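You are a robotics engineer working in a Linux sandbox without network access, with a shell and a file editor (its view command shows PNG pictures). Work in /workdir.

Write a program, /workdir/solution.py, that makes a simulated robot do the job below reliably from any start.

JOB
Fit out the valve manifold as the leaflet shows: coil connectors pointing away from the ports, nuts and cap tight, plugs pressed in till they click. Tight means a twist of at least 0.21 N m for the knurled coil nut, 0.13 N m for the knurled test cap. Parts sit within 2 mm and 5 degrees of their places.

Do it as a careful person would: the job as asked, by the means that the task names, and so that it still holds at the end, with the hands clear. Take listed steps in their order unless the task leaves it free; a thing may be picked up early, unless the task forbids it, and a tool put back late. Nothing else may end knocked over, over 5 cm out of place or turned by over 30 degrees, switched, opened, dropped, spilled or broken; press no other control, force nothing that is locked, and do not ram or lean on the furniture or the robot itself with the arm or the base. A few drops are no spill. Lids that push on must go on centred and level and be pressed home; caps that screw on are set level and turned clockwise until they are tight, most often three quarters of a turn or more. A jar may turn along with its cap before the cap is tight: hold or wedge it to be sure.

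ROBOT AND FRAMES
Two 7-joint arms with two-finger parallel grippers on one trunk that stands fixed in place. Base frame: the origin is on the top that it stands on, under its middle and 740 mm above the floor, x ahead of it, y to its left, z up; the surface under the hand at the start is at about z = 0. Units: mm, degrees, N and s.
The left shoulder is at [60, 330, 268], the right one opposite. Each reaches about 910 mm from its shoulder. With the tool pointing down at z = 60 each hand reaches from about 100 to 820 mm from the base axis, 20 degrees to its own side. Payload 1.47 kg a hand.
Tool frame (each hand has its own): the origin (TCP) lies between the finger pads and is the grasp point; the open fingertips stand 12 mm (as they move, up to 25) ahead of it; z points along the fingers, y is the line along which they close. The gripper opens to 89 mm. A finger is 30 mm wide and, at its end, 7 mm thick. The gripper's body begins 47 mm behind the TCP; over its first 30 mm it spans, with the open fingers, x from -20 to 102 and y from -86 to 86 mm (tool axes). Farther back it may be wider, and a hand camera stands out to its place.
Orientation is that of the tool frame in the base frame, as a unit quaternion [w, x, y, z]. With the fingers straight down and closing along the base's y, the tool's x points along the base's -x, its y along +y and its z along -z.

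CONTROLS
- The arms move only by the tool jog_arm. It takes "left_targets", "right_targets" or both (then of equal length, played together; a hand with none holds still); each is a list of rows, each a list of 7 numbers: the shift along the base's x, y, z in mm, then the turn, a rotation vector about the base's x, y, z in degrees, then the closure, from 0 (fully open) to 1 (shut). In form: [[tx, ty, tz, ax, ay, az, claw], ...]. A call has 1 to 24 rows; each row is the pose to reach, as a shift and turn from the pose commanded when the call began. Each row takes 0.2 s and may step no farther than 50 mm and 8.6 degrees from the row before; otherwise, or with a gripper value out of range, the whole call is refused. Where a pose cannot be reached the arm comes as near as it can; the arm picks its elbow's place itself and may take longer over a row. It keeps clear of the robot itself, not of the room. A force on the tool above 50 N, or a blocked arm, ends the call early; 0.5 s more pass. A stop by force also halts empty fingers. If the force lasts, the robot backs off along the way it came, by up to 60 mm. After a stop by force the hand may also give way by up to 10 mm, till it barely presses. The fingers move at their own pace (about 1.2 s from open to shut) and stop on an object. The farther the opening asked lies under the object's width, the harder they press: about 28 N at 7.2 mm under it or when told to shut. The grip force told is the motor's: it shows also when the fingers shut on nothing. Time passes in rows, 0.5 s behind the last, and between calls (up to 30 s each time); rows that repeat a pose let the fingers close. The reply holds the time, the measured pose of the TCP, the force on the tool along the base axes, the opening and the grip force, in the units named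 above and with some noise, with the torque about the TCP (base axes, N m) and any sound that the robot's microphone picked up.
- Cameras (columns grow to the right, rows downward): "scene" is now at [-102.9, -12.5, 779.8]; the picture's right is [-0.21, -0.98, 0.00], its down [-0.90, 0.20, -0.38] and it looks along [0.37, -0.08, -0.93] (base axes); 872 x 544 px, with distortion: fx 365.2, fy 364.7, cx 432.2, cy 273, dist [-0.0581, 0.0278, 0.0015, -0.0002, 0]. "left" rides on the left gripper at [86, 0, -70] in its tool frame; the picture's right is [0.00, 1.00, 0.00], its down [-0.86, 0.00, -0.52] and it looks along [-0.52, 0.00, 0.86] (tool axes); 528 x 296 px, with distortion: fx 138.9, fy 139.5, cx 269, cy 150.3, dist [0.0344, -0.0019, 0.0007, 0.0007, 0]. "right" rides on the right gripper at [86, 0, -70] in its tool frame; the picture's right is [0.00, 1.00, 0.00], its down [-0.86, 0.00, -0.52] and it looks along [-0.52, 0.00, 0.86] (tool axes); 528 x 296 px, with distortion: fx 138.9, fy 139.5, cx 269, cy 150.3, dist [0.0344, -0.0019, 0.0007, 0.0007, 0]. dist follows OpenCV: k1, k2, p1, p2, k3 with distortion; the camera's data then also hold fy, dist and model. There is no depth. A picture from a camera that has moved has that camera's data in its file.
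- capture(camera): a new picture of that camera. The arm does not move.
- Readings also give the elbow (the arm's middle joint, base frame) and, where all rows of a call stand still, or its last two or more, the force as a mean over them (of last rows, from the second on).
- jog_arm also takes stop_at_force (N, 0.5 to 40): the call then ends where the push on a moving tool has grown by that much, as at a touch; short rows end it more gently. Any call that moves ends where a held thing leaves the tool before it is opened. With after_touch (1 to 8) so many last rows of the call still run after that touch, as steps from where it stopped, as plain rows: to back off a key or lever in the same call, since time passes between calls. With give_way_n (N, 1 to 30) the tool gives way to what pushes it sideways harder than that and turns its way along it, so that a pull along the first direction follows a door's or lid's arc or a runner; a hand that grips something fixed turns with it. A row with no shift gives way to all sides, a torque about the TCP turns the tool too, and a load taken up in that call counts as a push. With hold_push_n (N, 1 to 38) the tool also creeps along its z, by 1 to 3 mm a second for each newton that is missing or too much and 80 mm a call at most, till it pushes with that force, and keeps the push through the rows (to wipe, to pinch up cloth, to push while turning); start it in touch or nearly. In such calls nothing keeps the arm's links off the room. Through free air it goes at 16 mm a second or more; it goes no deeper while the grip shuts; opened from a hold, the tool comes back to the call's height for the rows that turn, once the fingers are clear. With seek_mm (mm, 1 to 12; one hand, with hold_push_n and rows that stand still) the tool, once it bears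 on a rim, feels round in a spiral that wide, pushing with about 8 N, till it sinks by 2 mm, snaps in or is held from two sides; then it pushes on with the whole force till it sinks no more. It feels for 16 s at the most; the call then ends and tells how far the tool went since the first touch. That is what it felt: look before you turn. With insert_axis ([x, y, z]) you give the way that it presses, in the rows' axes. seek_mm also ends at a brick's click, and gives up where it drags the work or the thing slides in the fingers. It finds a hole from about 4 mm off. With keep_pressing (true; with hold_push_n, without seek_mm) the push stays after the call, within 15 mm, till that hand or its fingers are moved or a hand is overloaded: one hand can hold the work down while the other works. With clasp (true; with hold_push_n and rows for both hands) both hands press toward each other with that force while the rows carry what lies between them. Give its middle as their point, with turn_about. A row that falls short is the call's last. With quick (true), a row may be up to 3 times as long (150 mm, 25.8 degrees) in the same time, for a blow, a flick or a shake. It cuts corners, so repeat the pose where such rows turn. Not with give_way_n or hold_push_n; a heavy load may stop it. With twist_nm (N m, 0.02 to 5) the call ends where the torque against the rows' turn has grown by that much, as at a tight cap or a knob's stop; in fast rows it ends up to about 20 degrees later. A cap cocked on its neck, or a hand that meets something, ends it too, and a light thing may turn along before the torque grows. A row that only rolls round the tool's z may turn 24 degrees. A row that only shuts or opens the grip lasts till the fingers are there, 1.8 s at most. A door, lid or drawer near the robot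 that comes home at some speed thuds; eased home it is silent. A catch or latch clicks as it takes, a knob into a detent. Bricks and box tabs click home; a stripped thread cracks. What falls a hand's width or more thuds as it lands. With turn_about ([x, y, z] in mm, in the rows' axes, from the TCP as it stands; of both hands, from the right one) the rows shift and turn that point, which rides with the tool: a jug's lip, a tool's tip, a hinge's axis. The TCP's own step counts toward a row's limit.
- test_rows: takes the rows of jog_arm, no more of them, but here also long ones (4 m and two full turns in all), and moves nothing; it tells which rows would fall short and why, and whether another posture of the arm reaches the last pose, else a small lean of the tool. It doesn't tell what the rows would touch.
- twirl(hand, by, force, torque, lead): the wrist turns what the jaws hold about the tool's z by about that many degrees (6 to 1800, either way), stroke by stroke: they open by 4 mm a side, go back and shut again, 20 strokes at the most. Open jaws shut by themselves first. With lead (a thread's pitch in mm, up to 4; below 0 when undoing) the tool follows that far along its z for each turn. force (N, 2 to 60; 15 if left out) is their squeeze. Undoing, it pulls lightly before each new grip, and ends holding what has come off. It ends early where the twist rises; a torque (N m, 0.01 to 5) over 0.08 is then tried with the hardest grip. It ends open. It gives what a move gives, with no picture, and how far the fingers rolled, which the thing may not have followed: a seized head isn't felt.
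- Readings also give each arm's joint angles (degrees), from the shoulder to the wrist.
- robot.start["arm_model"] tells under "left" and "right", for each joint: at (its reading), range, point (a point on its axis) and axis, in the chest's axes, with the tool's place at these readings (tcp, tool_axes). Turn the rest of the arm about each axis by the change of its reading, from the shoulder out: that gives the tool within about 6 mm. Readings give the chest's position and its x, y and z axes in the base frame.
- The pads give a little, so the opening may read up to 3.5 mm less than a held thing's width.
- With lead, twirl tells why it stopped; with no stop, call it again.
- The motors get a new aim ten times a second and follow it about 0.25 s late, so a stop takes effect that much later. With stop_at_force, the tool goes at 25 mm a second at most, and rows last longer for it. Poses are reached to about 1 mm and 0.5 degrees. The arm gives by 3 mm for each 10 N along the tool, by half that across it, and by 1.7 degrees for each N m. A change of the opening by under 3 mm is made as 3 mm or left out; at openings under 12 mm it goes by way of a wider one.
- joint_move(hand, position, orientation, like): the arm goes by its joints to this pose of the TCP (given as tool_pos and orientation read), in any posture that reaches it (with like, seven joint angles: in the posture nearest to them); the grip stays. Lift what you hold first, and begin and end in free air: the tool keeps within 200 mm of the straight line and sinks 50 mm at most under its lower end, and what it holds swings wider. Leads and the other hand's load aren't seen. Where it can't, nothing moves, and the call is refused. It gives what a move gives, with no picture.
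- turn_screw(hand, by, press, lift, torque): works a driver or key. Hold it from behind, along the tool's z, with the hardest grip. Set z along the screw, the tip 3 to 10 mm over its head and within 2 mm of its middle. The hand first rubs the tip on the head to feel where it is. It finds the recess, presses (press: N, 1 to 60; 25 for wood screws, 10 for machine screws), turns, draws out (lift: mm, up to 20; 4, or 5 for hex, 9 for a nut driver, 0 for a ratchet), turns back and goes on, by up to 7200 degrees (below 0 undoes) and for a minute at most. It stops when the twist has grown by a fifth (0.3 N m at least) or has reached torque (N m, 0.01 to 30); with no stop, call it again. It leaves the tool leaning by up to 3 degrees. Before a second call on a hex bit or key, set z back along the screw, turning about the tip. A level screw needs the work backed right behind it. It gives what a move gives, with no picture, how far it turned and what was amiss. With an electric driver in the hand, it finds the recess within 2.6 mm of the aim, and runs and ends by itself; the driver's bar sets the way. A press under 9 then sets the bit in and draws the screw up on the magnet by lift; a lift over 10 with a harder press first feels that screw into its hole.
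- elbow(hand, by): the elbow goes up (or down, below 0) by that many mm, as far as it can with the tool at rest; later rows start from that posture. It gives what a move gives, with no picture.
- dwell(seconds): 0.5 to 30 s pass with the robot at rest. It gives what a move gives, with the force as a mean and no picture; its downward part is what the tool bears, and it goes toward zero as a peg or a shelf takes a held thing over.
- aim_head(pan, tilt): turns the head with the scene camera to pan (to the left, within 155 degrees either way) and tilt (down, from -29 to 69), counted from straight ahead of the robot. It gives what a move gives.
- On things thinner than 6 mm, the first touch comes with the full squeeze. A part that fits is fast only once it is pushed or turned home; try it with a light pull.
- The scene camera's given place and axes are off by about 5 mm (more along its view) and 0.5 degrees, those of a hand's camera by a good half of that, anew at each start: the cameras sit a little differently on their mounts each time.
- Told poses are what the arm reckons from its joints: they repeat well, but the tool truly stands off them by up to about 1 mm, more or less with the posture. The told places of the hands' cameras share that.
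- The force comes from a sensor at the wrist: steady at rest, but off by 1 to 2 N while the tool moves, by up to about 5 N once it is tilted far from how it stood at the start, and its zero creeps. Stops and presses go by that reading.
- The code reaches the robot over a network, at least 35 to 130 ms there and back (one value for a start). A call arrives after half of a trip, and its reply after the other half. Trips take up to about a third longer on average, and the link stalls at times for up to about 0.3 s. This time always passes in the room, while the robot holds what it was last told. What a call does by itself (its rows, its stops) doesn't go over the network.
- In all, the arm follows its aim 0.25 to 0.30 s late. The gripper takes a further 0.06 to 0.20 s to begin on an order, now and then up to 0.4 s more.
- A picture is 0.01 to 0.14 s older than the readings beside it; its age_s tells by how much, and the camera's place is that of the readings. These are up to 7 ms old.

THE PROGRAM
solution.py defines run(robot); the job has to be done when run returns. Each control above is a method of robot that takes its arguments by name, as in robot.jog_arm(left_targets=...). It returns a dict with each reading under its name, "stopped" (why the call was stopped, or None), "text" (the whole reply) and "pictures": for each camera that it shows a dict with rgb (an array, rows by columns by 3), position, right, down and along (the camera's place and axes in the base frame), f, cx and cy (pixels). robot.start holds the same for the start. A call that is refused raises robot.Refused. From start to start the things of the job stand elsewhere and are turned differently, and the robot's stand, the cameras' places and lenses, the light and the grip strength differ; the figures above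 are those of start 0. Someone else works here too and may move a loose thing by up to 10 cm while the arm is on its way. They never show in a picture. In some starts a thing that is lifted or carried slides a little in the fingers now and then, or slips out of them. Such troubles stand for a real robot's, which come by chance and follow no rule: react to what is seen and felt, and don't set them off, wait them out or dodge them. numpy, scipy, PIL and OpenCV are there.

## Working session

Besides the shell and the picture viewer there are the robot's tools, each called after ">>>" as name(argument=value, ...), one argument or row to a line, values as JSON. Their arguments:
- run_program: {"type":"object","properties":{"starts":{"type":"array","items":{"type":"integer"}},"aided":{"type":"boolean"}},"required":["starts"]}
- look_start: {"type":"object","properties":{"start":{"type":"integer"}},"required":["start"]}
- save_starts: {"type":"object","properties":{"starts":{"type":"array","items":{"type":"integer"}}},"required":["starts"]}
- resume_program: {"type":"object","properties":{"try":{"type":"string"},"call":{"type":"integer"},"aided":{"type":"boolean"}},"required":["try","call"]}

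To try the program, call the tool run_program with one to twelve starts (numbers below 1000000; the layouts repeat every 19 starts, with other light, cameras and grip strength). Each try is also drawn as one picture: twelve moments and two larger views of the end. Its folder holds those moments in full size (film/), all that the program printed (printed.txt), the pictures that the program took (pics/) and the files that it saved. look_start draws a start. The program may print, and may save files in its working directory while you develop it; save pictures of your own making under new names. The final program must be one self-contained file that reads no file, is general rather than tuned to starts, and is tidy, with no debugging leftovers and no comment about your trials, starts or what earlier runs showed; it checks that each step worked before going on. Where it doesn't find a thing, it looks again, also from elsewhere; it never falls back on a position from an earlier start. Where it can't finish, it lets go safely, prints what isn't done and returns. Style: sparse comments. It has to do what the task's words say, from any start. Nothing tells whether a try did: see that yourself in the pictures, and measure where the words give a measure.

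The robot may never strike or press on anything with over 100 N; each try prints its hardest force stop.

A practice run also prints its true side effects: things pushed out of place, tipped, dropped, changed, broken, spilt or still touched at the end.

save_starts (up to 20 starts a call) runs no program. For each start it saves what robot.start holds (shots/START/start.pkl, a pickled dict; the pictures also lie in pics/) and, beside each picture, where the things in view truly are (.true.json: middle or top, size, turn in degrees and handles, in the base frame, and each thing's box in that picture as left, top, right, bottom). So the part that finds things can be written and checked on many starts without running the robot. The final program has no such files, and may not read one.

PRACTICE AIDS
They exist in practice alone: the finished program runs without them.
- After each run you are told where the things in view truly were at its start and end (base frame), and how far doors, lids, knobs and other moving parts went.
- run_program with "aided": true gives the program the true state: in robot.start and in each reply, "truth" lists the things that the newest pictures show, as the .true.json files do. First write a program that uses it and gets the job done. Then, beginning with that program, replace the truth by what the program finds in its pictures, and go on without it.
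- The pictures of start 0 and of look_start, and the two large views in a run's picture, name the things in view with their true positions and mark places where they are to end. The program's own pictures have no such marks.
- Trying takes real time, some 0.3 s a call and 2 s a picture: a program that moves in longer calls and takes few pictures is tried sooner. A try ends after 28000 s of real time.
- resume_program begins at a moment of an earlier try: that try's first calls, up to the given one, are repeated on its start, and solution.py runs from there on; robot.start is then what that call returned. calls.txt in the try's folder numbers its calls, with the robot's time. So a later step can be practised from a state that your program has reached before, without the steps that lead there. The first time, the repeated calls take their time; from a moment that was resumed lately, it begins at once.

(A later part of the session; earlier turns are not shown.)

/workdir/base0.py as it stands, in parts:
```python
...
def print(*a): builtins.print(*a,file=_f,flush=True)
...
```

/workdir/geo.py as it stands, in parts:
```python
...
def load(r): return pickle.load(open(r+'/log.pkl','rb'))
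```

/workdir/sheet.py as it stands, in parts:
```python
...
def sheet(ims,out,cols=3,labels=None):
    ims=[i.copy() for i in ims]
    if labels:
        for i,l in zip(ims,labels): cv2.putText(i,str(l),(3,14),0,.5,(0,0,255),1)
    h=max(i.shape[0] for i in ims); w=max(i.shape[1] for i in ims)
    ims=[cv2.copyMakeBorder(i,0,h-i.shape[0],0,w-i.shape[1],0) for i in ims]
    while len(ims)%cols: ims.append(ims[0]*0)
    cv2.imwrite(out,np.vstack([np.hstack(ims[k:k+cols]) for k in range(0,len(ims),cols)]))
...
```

```bash
cd /workdir; ls shots/0 shots/0/pics; cat shots/0/pics/000_scene.true.json | head -c 5000; ls runs; cat sheet.py show.py o.sh
```

```text
shots/0:
pics
start.pkl

shots/0/pics:
000_left.json
000_left.png
000_left.true.json
000_right.json
000_right.png
000_right.true.json
000_scene.json
000_scene.png
000_scene.true.json
{"time_s": 0.0, "things": [{"name": "solenoid coil", "centre": [294.0, 136.0, 22.0], "size": [38.0, 57.0, 44.0], "yaw": 17.0, "tilt": 0, "foot_top_z": [0.0, 44.0], "box": [321, 241, 349, 266]}, {"name": "solenoid coil", "centre": [99.0, 155.0, 22.0], "size": [38.0, 57.0, 44.0], "yaw": 155.0, "tilt": 0, "foot_top_z": [0.0, 44.0], "box": [318, 326, 350, 350]}, {"name": "solenoid coil", "centre": [291.0, 238.0, 22.0], "size": [38.0, 57.0, 44.0], "yaw": -46.0, "tilt": 0, "foot_top_z": [0.0, 44.0], "box": [278, 254, 306, 280]}, {"name": "knurled coil nut", "centre": [229.0, 130.0, 8.0], "size": [28.0, 28.0, 16.0], "yaw": -145.0, "tilt": 0, "foot_top_z": [0.0, 16.0], "box": [335, 276, 348, 290]}, {"name": "knurled coil nut", "centre": [319.0, -258.0, 8.0], "size": [28.0, 28.0, 16.0], "yaw": -179.0, "tilt": 0, "foot_top_z": [0.0, 16.0], "box": [490, 210, 503, 223]}, {"name": "knurled coil nut", "centre": [420.0, -47.0, 8.0], "size": [28.0, 28.0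, 16.0], "yaw": 40.0, "tilt": 0, "foot_top_z": [0.0, 16.0], "box": [397, 192, 409, 205]}, {"name": "knurled test cap", "centre": [160.0, 66.0, 10.0], "size": [22.0, 22.0, 19.0], "yaw": 12.0, "tilt": 0, "foot_top_z": [0.0, 19.0], "box": [369, 300, 380, 311]}, {"name": "port plug", "centre": [189.0, -341.0, 12.0], "size": [23.0, 23.0, 23.0], "yaw": 144.0, "tilt": 0, "foot_top_z": [0.0, 23.0], "box": [541, 252, 552, 262]}, {"name": "port plug", "centre": [370.0, -229.0, 12.0], "size": [23.0, 23.0, 23.0], "yaw": -57.0, "tilt": 0, "foot_top_z": [0.0, 23.0], "box": [475, 196, 485, 206]}, {"name": "port plug", "centre": [168.0, -222.0, 12.0], "size": [23.0, 23.0, 23.0], "yaw": 148.0, "tilt": 0, "foot_top_z": [0.0, 23.0], "box": [495, 271, 505, 281]}, {"name": "port plug", "centre": [158.0, -118.0, 12.0], "size": [23.0, 23.0, 23.0], "yaw": 162.0, "tilt": 0, "foot_top_z": [0.0, 23.0], "box": [451, 284, 461, 294]}, {"name": "leaflet", "centre": [582.0, -68.0, 133.0], "size": [420.0, 193.0, 265.0], "yaw": -87.0, "tilt": 0, "foot_top_z": [0.0, 265.0], "box": [284, 27, 486, 195]}, {"name": "valve manifold", "centre": [265.0, -50.0, 50.0], "size": [190.0, 110.0, 94.0], "yaw": -90.0, "tilt": 0, "foot_top_z": [3.0, 97.0], "box": [371, 216, 463, 283]}, {"name": "insulating tape", "centre": [600.0, -600.0, 10.0], "size": [62.0, 62.0, 19.0], "yaw": -90.0, "tilt": 0, "foot_top_z": [0.0, 19.0], "box": [572, 100, 597, 122]}, {"name": "box of nitrile gloves", "centre": [620.0, 480.0, 33.0], "size": [215.0, 122.0, 66.0], "yaw": -84.0, "tilt": 0, "foot_top_z": [0.0, 66.0], "box": [135, 131, 237, 204]}]}002_start6
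003_start0
004_start0
005_start0
006_start0
007_start0
008_start0
009_start0
010_start0
011_start0
012_start0
013_start6
014_start6
015_start6
import cv2,numpy as np,sys,glob
def sheet(ims,out,cols=3,labels=None):
    ims=[i.copy() for i in ims]
    if labels:
        for i,l in zip(ims,labels): cv2.putText(i,str(l),(3,14),0,.5,(0,0,255),1)
    h=max(i.shape[0] for i in ims); w=max(i.shape[1] for i in ims)
    ims=[cv2.copyMakeBorder(i,0,h-i.shape[0],0,w-i.shape[1],0) for i in ims]
    while len(ims)%cols: ims.append(ims[0]*0)
    cv2.imwrite(out,np.vstack([np.hstack(ims[k:k+cols]) for k in range(0,len(ims),cols)]))
if __name__=='__main__':
    fs=sys.argv[3:]
    sheet([cv2.imread(f) for f in fs],sys.argv[1],int(sys.argv[2]),[f.split('/')[-1] for f in fs])
import sys,pickle,cv2,numpy as np,glob
from sheet import sheet
R=sys.argv[1] if sys.argv[1]!='-' else sorted(glob.glob('runs/*'))[-1]
L=pickle.load(open(R+'/log.pkl','rb'))
ims=[list(l['pictures'].values())[0]['rgb'][:,:,::-1] for l in L]
sel=eval(sys.argv[2]) if len(sys.argv)>2 else range(len(ims))
sheet([cv2.resize((255*(ims[i][50:290,150:390]/255.)**.7).astype('u1'),None,fx=1.6,fy=1.6,interpolation=cv2.INTER_CUBIC) for i in sel],'v/a.png',4,list(sel))
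R=${1:-$(ls -d runs/* | tail -1)}; grep -vE "^(left|right|chest|head|clock)" $R/out.txt | sed 's/({}, \[\])//; s/ left//' | cut -c1-300
```

View /workdir/start0/pics/000_scene.png

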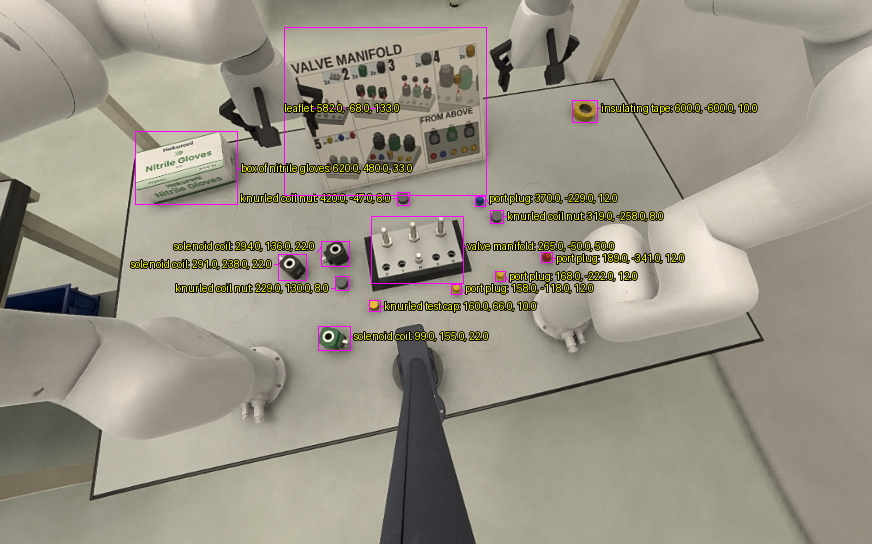

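```bash
cd /workdir; cat > lay.py <<'E'
import json,pickle,numpy as np
for s in range(19):
    T={}
    for c in ('scene','left','right'):
        for t in json.load(open(f'shots/{s}/pics/000_{c}.true.json'))['things']:
            T[(t['name'],tuple(t['centre']))]=t
    st=pickle.load(open(f'shots/{s}/start.pkl','rb'))
    print(s,st['head pan, tilt'],' '.join('%s(%d,%d)'%({'solenoid coil':'C','knurled coil nut':'N','knurled test cap':'K','port plug':'P','valve manifold':'M','leaflet':'L'}.get(n,n[:3]),c[0],c[1]) for (n,c) in sorted(T)))
E
python lay.py; python -c "
import pickle;st=pickle.load(open('shots/0/start.pkl','rb'));print(st['arm_model']);print(st.keys())"
```

```text
0 [-12.4, 67.8] box(620,480) ins(600,-600) N(229,130) N(319,-258) N(420,-47) K(160,66) L(582,-68) P(158,-118) P(168,-222) P(189,-341) P(370,-229) C(99,155) C(291,238) C(294,136) M(265,-50)
1 [-6.6, 64.1] N(175,-317) N(263,-339) N(387,-300) K(359,86) L(596,-68) P(134,-202) P(151,46) P(178,-271) P(337,132) C(162,196) C(296,233) C(438,-120) M(265,-50)
2 [3.7, 64.9] box(620,480) N(130,-159) N(355,-300) N(386,-108) K(424,36) L(588,-49) P(104,-11) P(321,-445) P(363,89) P(369,-1) C(199,344) C(288,144) C(442,-48) M(265,-50)
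3 [5.6, 65.0] N(231,-250) N(369,-172) N(431,-235) K(315,286) L(577,-9) P(113,39) P(161,-302) P(263,-102) P(312,-314) C(101,122) C(274,373) C(409,152) M(265,50)
4 [22.1, 67.1] N(142,73) N(266,-54) N(376,-160) K(286,414) L(564,194) P(74,102) P(77,-36) P(86,-115) P(404,49) C(117,201) C(216,433) C(402,183) M(265,150)
5 [-1.4, 65.7] N(140,-67) N(261,-247) N(427,-14) K(262,212) L(593,-30) P(113,-15) P(158,-263) P(231,-184) P(384,-126) C(124,148) C(371,242) C(393,338) M(265,50)
6 [41.3, 65.8] N(5,125) N(95,232) N(190,9) K(337,446) L(544,323) P(81,-50) P(262,-38) P(340,388) P(344,84) C(9,488) C(136,654) C(251,617) M(215,300)
7 [-11.4, 63.8] N(324,-538) N(387,-161) N(426,-260) K(331,209) L(577,-182) P(59,-159) P(160,-142) P(295,-309) P(386,-353) C(90,-94) C(365,125) C(441,79) M(265,-150)
8 [-4.0, 60.9] N(309,-474) N(323,-269) N(429,-149) K(434,-13) L(583,-133) P(372,-74) P(403,-214) P(423,-80) P(476,-418) C(225,-311) C(249,299) C(376,76) M(265,-100)
9 [8.3, 65.2] N(89,-143) N(274,-173) N(442,60) K(164,193) L(599,158) P(108,-14) P(141,-205) P(305,-228) P(355,-312) C(117,70) C(319,322) C(424,304) M(265,50)
10 [-5.8, 64.3] N(52,-192) N(225,-369) N(385,-364) K(192,274) L(587,-58) P(264,-216) P(316,-419) P(350,-277) P(401,-73) C(26,99) C(405,197) C(429,340) M(265,-50)
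11 [14.3, 67.9] box(620,580) N(88,-232) N(286,-162) N(389,-256) K(397,217) L(589,106) P(42,-135) P(91,-75) P(232,-220) P(429,-180) C(102,151) C(213,453) C(300,254) M(265,50)
12 [1.7, 66.2] N(154,141) N(346,-288) N(438,-88) K(362,386) L(584,50) P(43,-175) P(115,16) P(434,42) P(440,-139) C(291,-126) C(382,310) C(385,162) M(265,50)
13 [27.3, 64.7] ins(600,-300) N(161,-24) N(279,59) N(382,-26) K(413,290) L(581,226) P(37,98) P(228,4) P(409,115) P(416,37) C(120,140) C(407,353) M(265,250)
14 [2.5, 63.1] N(83,-154) N(129,-267) N(380,-14) K(331,218) L(588,91) P(172,-158) P(218,-108) P(241,-200) P(365,-82) C(102,-13) C(217,223) C(397,162) M(265,50)
15 [7.6, 65.9] N(84,-32) N(107,-149) N(194,-239) K(324,303) L(600,151) P(118,25) P(203,-108) P(306,-18) P(409,76) C(251,314) C(338,531) C(414,175) M(265,150)
16 [19.6, 61.4] box(620,680) N(144,-116) N(394,9) N(401,56) K(397,426) L(553,45) P(144,178) P(292,-111) P(371,298) P(380,129) C(182,496) C(241,382) C(510,328) M(265,150)
17 [-9.8, 66.4] ins(600,-600) N(125,-1) N(202,-223) N(383,-223) K(371,-29) L(567,-58) P(260,-326) P(330,-364) P(393,-92) P(417,-160) C(100,205) C(302,128) C(367,217) M(265,-50)
18 [23.3, 67.4] ins(600,-400) N(162,153) N(362,302) N(394,-92) K(401,136) L(578,129) P(130,-143) P(142,-55) P(185,-61) P(290,-51) C(91,108) C(262,318) C(350,-14) M(265,150)
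{'left': {'at': [39.71, -11.11, -13.09, 122.65, -2.67, 68.11, -152.25], 'range': [[-175.0, 175.0], [-116.0, 118.0], [-175.0, 175.0], [-3.0, 181.0], [-175.0, 175.0], [-95.0, 178.0], [-175.0, 175.0]], 'point': [[60.0, 330.0, 0.0], [60.0, 330.0, 0.0], [16.6, 366.1, 287.5], [62.8, 343.1, 297.4], [371.0, 184.3, 242.1], [371.0, 184.3, 242.1], [438.4, 148.7, 145.2]], 'axis': [[0.0, 0.0, -1.0], [0.6389, 0.7693, 0.0], [0.1482, -0.1231, -0.9813], [0.4513, 0.8913, -0.0436], [-0.8209, 0.4339, 0.3714], [0.4671, 0.8842, -0.0004], [-0.0012, 0.0011, 1.0]], 'slides': [False, False, False, False, False, False, False], 'tcp': [438.5, 148.6, -4.6], 'tool_axes': [[-1.0, 0.0016, -0.0012], [0.0016, 1.0, -0.0011], [0.0012, -0.0011, -1.0]]}, 'right': {'at': [78.42, -30.08, -67.15, 121.7, -28.85, 73.19, -156.54], 'range': [[-175.0, 175.0], [-116.0, 118.0], [-175.0, 175.0], [-3.0, 181.0], [-175.0, 175.0], [-95.0, 178.0], [-175.0, 175.0]], 'point': [[60.0, -330.0, 0.0], [60.0, -330.0, 0.0], [30.5, -473.9, 253.6], [81.4, -466.3, 263.8], [415.2, -362.4, 229.7], [415.2, -362.4, 229.7], [484.9, -332.2, 132.7]], 'axis': [[0.0, 0.0, 1.0], [-0.9796, 0.2008, 0.0], [-0.1006, -0.491, 0.8653], [-0.2203, 0.8592, 0.4618], [0.8783, 0.3807, -0.2892], [-0.3977, 0.9175, -0.0001], [0.0, -0.0001, -1.0]], 'slides': [False, False, False, False, False, False, False], 'tcp': [484.9, -332.2, -17.1], 'tool_axes': [[-1.0, 0.0005, 0.0], [0.0005, 1.0, -0.0001], [0.0, -0.0001, -1.0]]}}
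dict_keys(['stopped', 'text', 'clock', 'left_tool_pos', 'left_orientation', 'left_ft_force', 'left_moment', 'left_width', 'left_gripper_force', 'left_joint angles', 'left_elbow', 'right_tool_pos', 'right_orientation', 'right_ft_force', 'right_moment', 'right_width', 'right_gripper_force', 'right_joint angles', 'right_elbow', 'chest position', 'chest axes', 'head pan, tilt', 'pictures', 'arm_model'])
```

```bash
cd /workdir; cat > t1.py <<'E'
from geo import *
from sheet import sheet
ims=[];lab=[]
for r in ('004','005','007','012'):
    L=load(f'runs/{r}_start0')
    for i,l in enumerate(L):
        if 'left' in l['pictures']:
            print(r,i,l['left_tool_pos'],l['left_width'])
E
python t1.py; python show.py runs/007_start0; cp v/a.png v/b.png; python show.py runs/012_start0
```

```text
004 0 [299.7, -50.1, 260.1] 88.8
004 1 [265.0, -49.7, 181.0] 88.8
004 2 [265.2, -49.6, 129.2] 88.8
004 3 [290.5, -50.5, 115.1] 88.8
004 4 [264.3, -50.5, 129.8] 88.8
004 5 [265.3, -50.0, 129.8] 88.8
004 6 [265.0, -49.8, 130.0] 88.8
004 7 [265.1, -49.9, 129.9] 88.8
004 8 [265.0, -49.0, 129.8] 88.8
004 9 [293.6, 135.5, 129.9] 88.8
004 10 [293.6, 136.6, 80.0] 88.8
004 11 [229.0, 129.6, 90.0] 88.8
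004 12 [160.3, 65.7, 90.1] 88.8
004 13 [160.7, 65.4, 50.3] 88.8
005 7 [329.8, -48.9, 139.7] 88.8
005 8 [345.3, -50.6, 125.5] 88.8
005 9 [299.9, -19.7, 125.0] 88.8
005 10 [299.9, -79.8, 124.4] 88.8
005 11 [359.7, -50.4, 125.6] 88.8
005 12 [300.7, -49.5, 170.5] 88.8
005 13 [300.2, -0.5, 169.4] 88.8
005 14 [299.9, -100.3, 170.8] 88.8
005 15 [379.7, 136.5, 69.8] 88.8
005 16 [330.3, 135.7, 69.9] 88.8
005 17 [294.8, 129.3, 70.0] 88.8
005 18 [293.7, 130.5, 30.3] 88.8
005 19 [293.3, 129.8, 99.7] 88.8
005 20 [160.3, 66.2, 100.1] 88.8
005 21 [159.4, 66.1, 49.9] 88.8
005 22 [161.5, 65.3, 15.3] 89.1
005 23 [159.1, 66.5, 99.3] 88.8
007 0 [296.3, 126.8, 100.7] 62.0
007 1 [295.7, 126.6, 45.3] 38.0
007 2 [296.0, 127.7, 160.3] 38.0
007 3 [289.7, -49.9, 148.7] 38.0
007 4 [290.7, -50.1, 130.9] 38.0
007 5 [289.8, -49.5, 200.7] 45.5
007 6 [283.6, 231.0, 100.8] 62.7
007 7 [283.2, 232.0, 46.4] 38.0
007 8 [283.1, 231.6, 159.1] 38.0
007 9 [289.9, 12.6, 147.4] 38.0
007 10 [290.5, 11.6, 89.6] 38.0
007 11 [289.2, 12.3, 159.5] 45.5
007 12 [227.4, 130.1, 27.8] 28.1
007 13 [228.0, 130.7, 135.5] 28.1
007 14 [290.7, -50.9, 134.6] 28.1
007 15 [291.2, -50.2, 122.5] 28.1
007 16 [290.7, -50.5, 116.8] 41.9
007 17 [290.4, -50.4, 167.2] 0.0
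012 0 [291.7, -50.7, 164.9] 38.9
012 1 [159.0, 66.4, 28.3] 22.1
012 2 [232.9, -49.4, 97.6] 22.1
012 3 [233.1, -50.3, 85.6] 22.1
012 4 [233.3, -50.2, 84.0] 21.4
012 5 [233.4, -50.0, 84.6] 22.1
012 6 [233.4, -50.4, 81.5] 21.4
012 7 [233.0, -50.2, 80.7] 22.1
012 8 [232.9, -49.9, 150.3] 32.7
012 9 [157.4, -118.3, 38.4] 14.9
012 10 [232.9, -88.4, 80.6] 14.9
012 11 [232.4, -89.6, 64.1] 14.9
012 12 [232.7, -88.8, 125.9] 20.8
```

View /workdir/v/b.png

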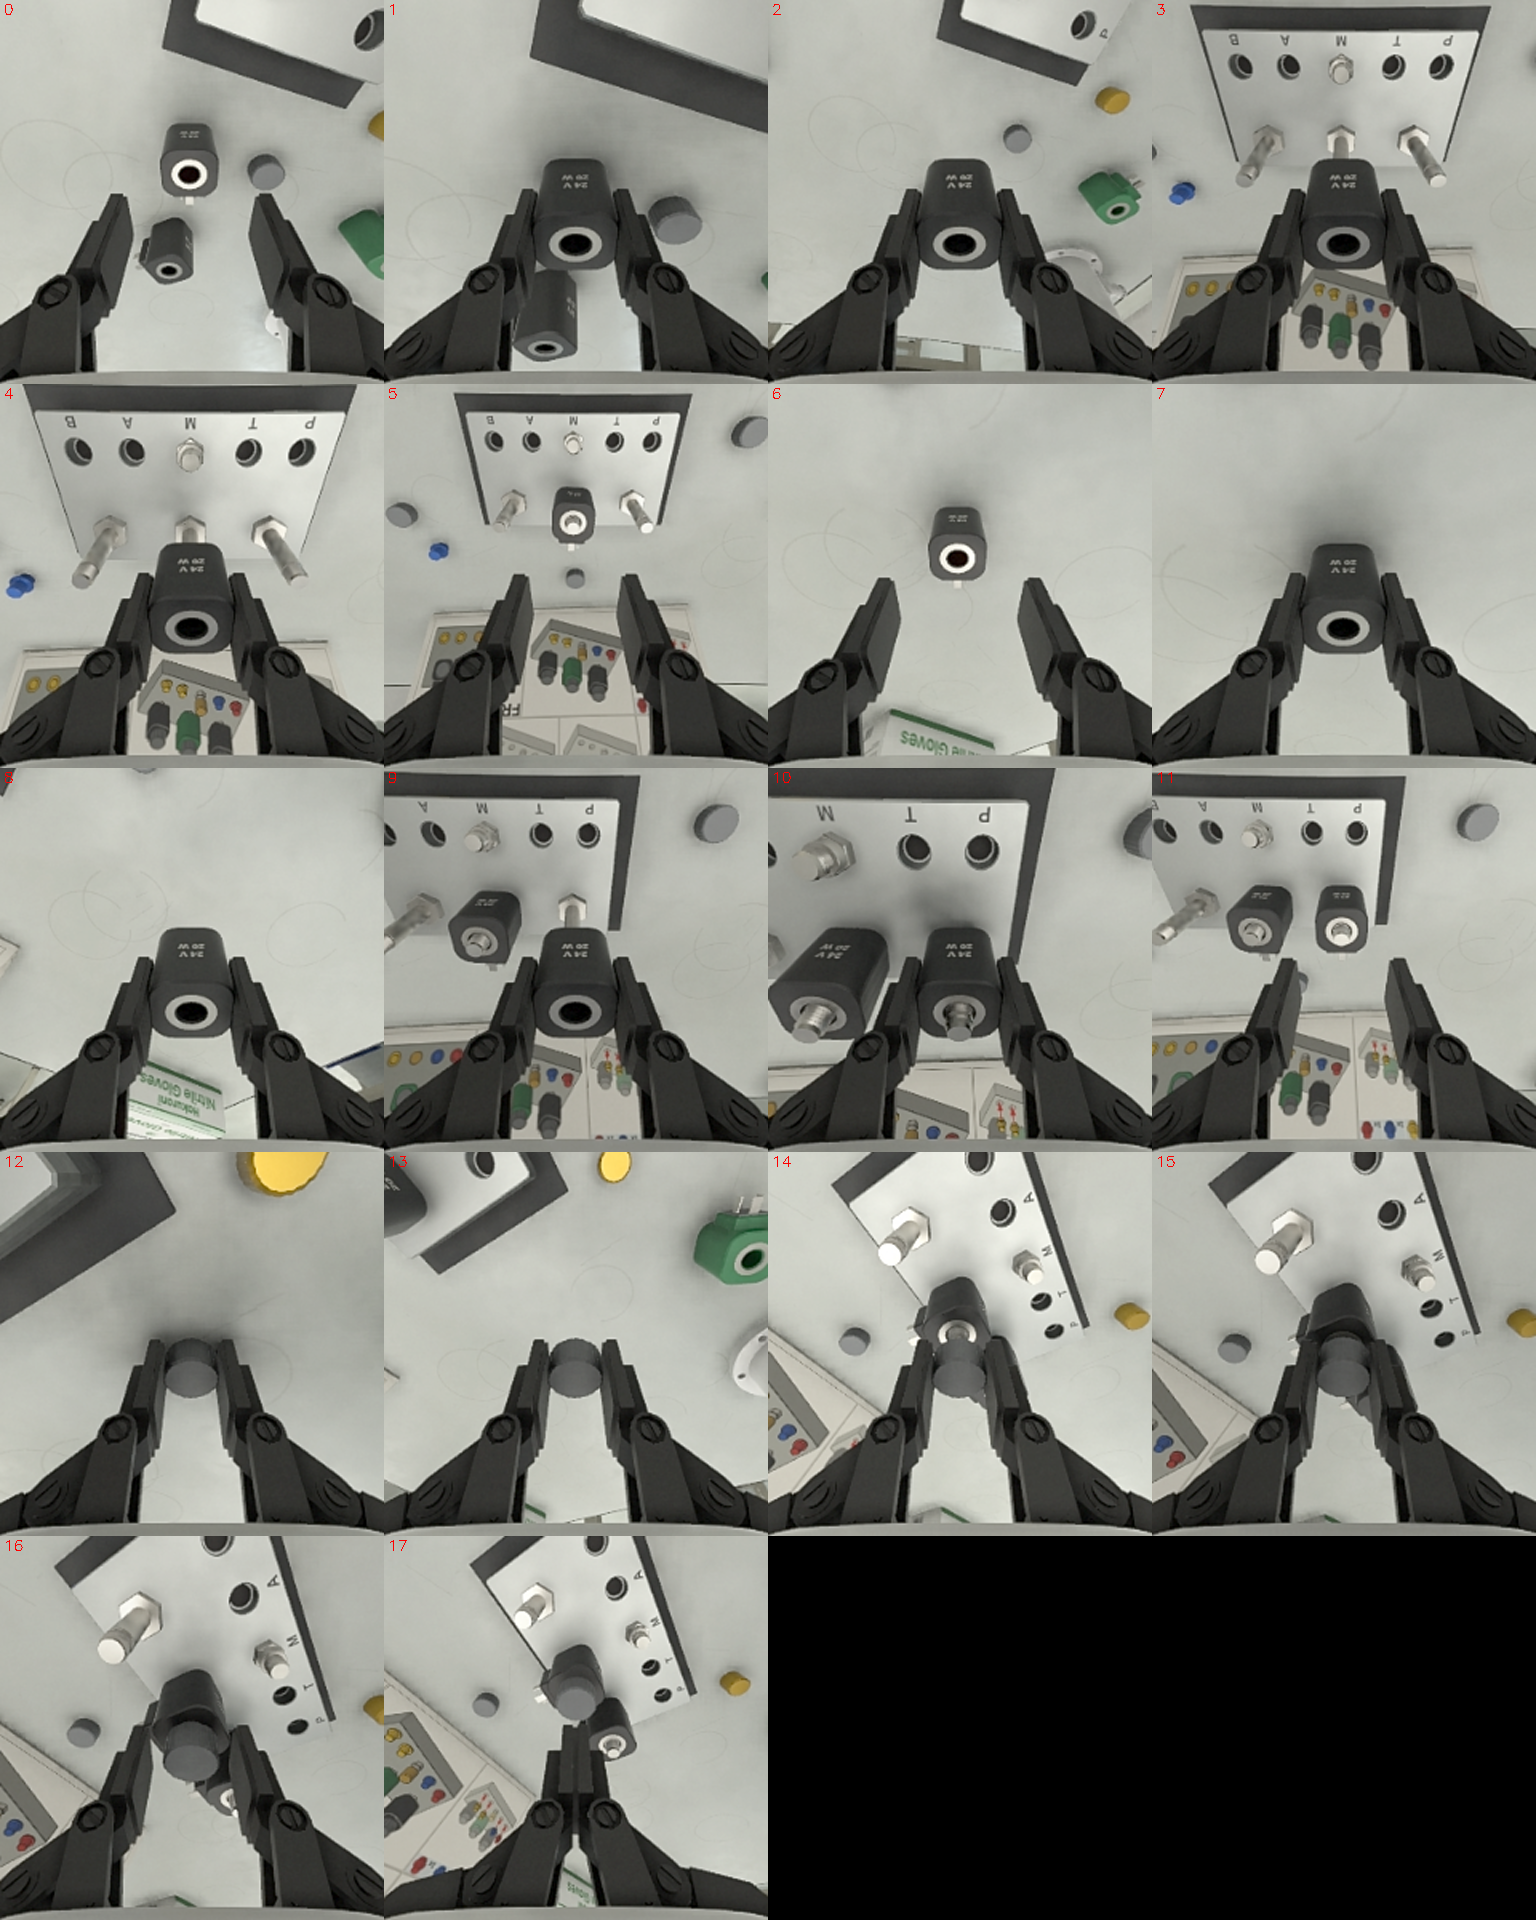

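View /workdir/v/a.png

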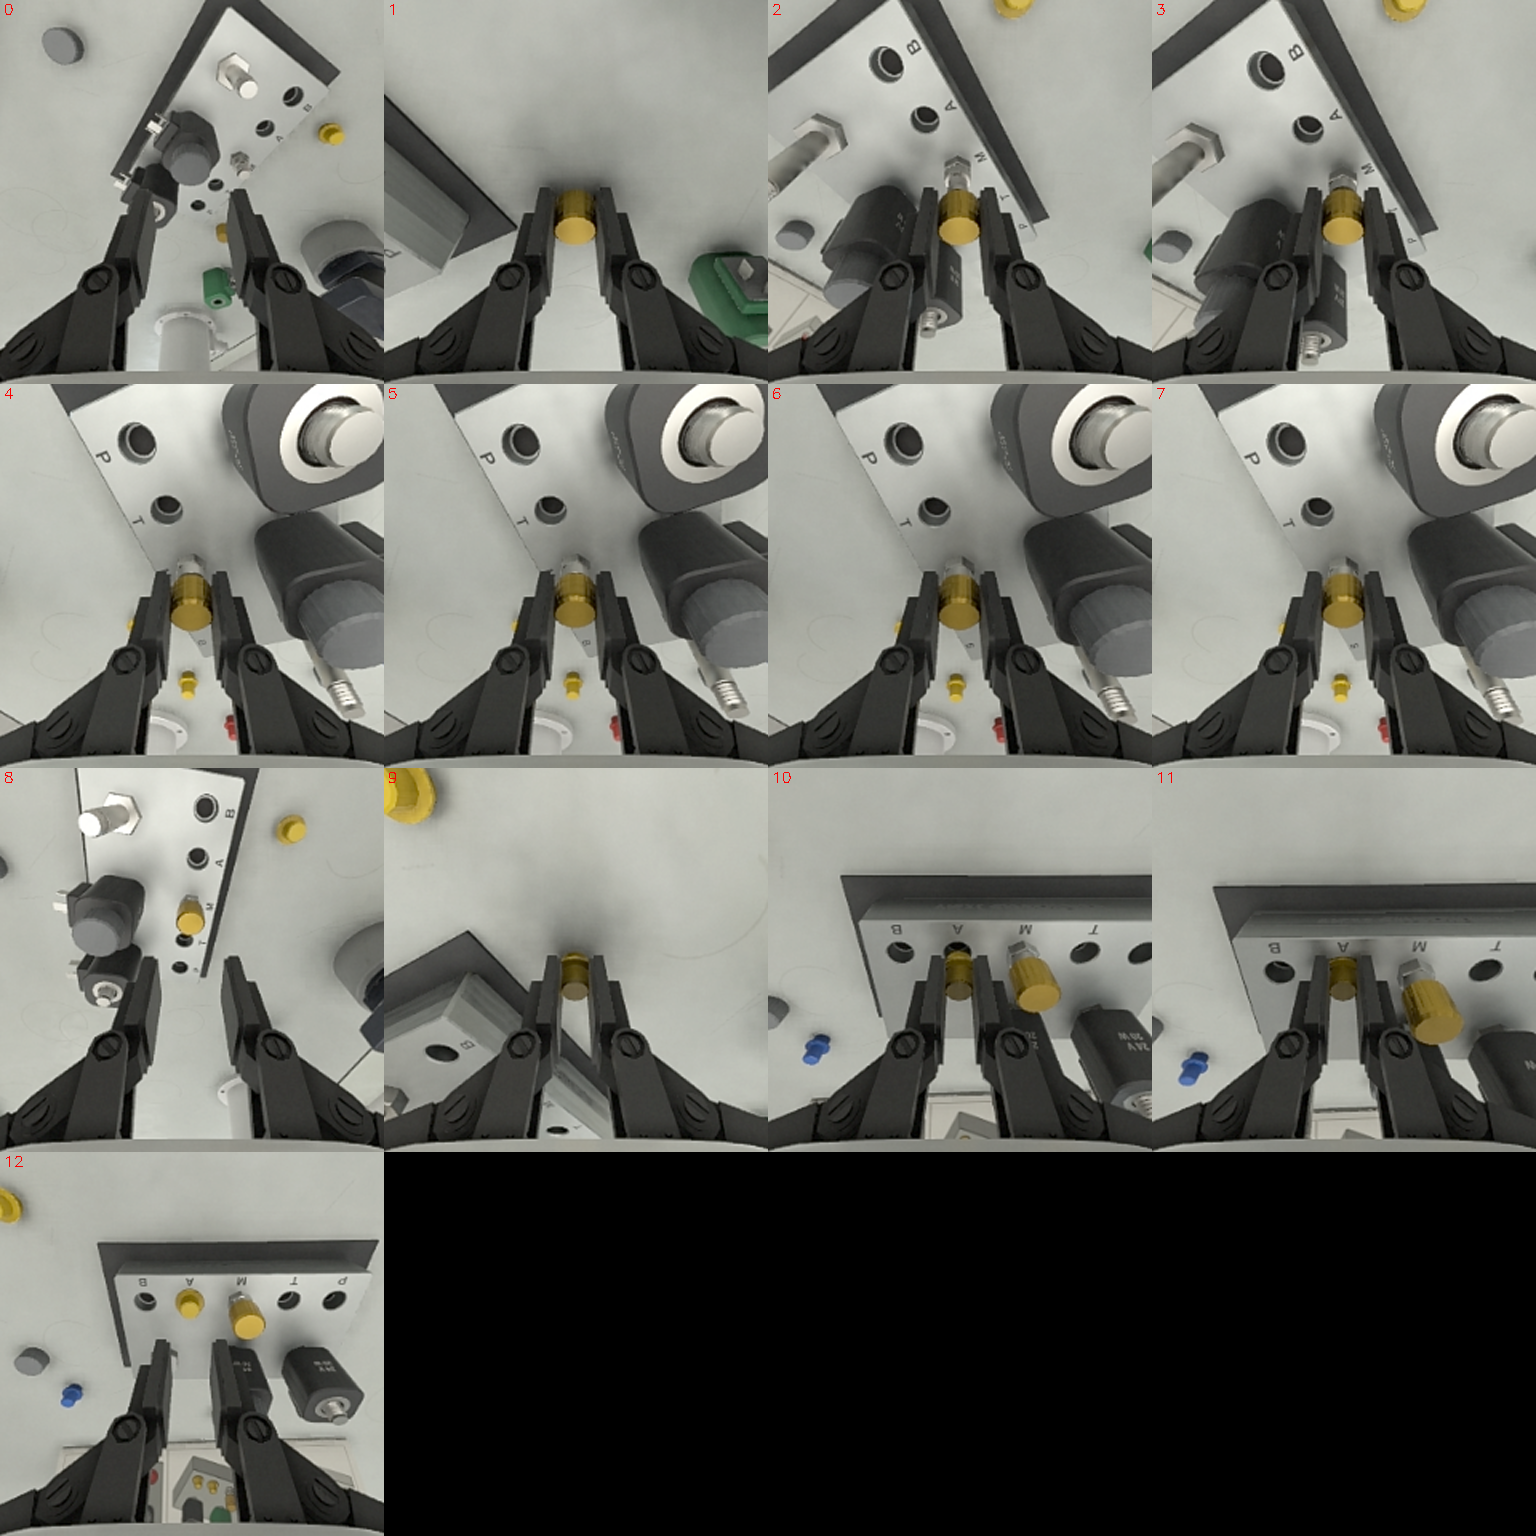

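```bash
cd /workdir; python - <<'E'
import pickle,numpy as np,cv2
from sheet import sheet
for s in range(19):
    st=pickle.load(open(f'shots/{s}/start.pkl','rb'))
    print(s,st['left_tool_pos'],st['left_joint angles'],st['right_tool_pos'],st['right_joint angles'],np.round(st['pictures']['scene']['position']))
sheet([cv2.imread(f'shots/{s}/pics/000_scene.png') for s in (7,6,14,11)],'v/a.png',2)
E
```

```text
0 [438.6, 148.5, 263.3] [39.7, -11.1, -13.1, 122.6, -2.7, 68.1, -152.2] [484.7, -332.1, 250.8] [78.4, -30.1, -67.1, 121.7, -28.9, 73.2, -156.5] [-103.  -12.  780.]
1 [380.3, 94.3, 357.2] [37.9, -15.5, -1.3, 111.7, -0.4, 83.7, -143.3] [380.2, -264.1, 305.5] [72.6, -45.6, -42.6, 130.1, -29.0, 87.3, -138.6] [-97.  -7. 784.]
2 [462.6, 271.5, 263.0] [77.2, -28.7, -58.4, 123.9, -25.3, 73.8, -150.1] [364.9, -142.8, 338.5] [60.1, -25.8, -22.3, 121.5, -9.6, 82.6, -138.9] [-98.   4. 783.]
3 [356.0, 163.5, 322.6] [69.9, -32.8, -30.4, 126.6, -16.1, 82.7, -134.3] [454.2, -89.0, 262.6] [27.3, -2.6, 4.1, 114.1, 0.1, 68.5, -148.6] [-98.   6. 783.]
4 [341.6, 498.7, 361.1] [-54.2, -30.3, 16.7, 121.8, 8.4, 87.4, 140.0] [456.0, 79.7, 254.6] [42.5, 18.7, 4.2, 88.5, -1.4, 72.7, -133.1] [-105.   22.  780.]
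5 [403.0, 227.2, 291.3] [68.0, -32.9, -40.5, 128.5, -21.2, 78.4, -143.4] [379.1, -98.9, 317.4] [53.5, -17.2, -15.1, 119.2, -4.5, 77.5, -139.9] [-99.  -2. 782.]
6 [68.5, 730.5, 347.3] [-86.9, -15.0, -1.6, 113.0, -0.5, 82.1, 91.6] [389.5, 42.9, 315.8] [43.8, 3.6, 4.9, 98.3, -0.3, 78.1, -131.2] [-114.   40.  782.]
7 [462.0, 30.7, 337.7] [26.6, 4.4, 10.6, 93.8, -0.8, 81.8, -142.7] [377.5, -267.5, 335.8] [72.9, -45.5, -40.6, 125.4, -27.6, 91.9, -139.1] [-98. -13. 784.]
8 [461.7, -25.4, 308.9] [31.0, 11.7, 12.0, 89.5, -2.4, 79.1, -136.9] [407.5, -390.8, 324.2] [-59.8, -33.1, 37.5, 124.0, 19.5, 83.7, 150.7] [-92.  -5. 787.]
9 [340.0, 314.2, 341.2] [54.9, -49.2, -31.4, 130.4, -23.3, 94.0, -148.6] [496.6, -47.5, 352.8] [10.6, 9.6, 25.2, 85.7, -4.1, 85.6, -144.2] [-99.   9. 782.]
10 [358.1, 157.8, 354.8] [61.4, -28.6, -23.3, 120.4, -11.0, 86.3, -138.7] [431.4, -167.5, 277.5] [82.7, -23.6, -50.6, 122.6, -18.8, 73.7, -140.1] [-97.  -6. 784.]
11 [419.5, 295.7, 251.7] [65.7, -36.6, -49.3, 133.2, -28.1, 74.6, -149.3] [459.9, -50.2, 254.4] [27.3, 2.6, 7.9, 109.5, -0.4, 67.9, -144.8] [-103.   14.  780.]
12 [424.2, 185.5, 287.3] [38.8, -17.4, -15.1, 124.3, -4.7, 72.6, -154.2] [370.5, -126.4, 316.6] [63.3, -23.4, -24.6, 123.0, -9.7, 78.7, -137.5] [-100.    2.  781.]
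13 [378.4, 454.0, 337.4] [-46.6, -28.6, 19.3, 124.2, 9.2, 83.1, 149.3] [462.8, 7.4, 297.8] [30.2, 9.3, 10.7, 94.3, -1.8, 76.6, -138.8] [-104.   29.  783.]
14 [403.3, 226.9, 326.5] [83.1, -40.4, -47.0, 121.9, -28.4, 88.5, -135.3] [449.1, -113.1, 260.8] [31.1, -5.8, -1.9, 117.9, -0.1, 67.9, -150.8] [-95.   3. 785.]
15 [350.5, 302.0, 326.6] [61.9, -50.1, -35.6, 131.4, -26.5, 92.5, -144.0] [462.6, 8.0, 306.3] [30.0, 9.4, 11.0, 92.9, -1.8, 78.0, -138.7] [-100.    8.  782.]
16 [387.2, 480.5, 340.1] [-36.3, -23.3, 9.2, 121.0, 3.7, 82.0, 151.6] [462.6, 19.1, 314.6] [36.0, 10.7, 5.7, 89.7, -1.3, 79.6, -138.2] [-97.  22. 787.]
17 [377.0, 107.0, 313.3] [44.7, -18.1, -8.2, 121.1, -2.5, 76.8, -142.5] [430.2, -367.5, 298.2] [-57.8, -29.6, 41.8, 125.2, 19.7, 78.6, 156.0] [-101.  -10.  781.]
18 [327.3, 214.9, 357.4] [52.7, -39.0, -19.3, 127.2, -12.0, 90.2, -142.5] [445.3, -126.5, 270.4] [46.8, -8.3, -17.9, 118.5, -2.7, 69.5, -149.9] [-106.   23.  780.]
```

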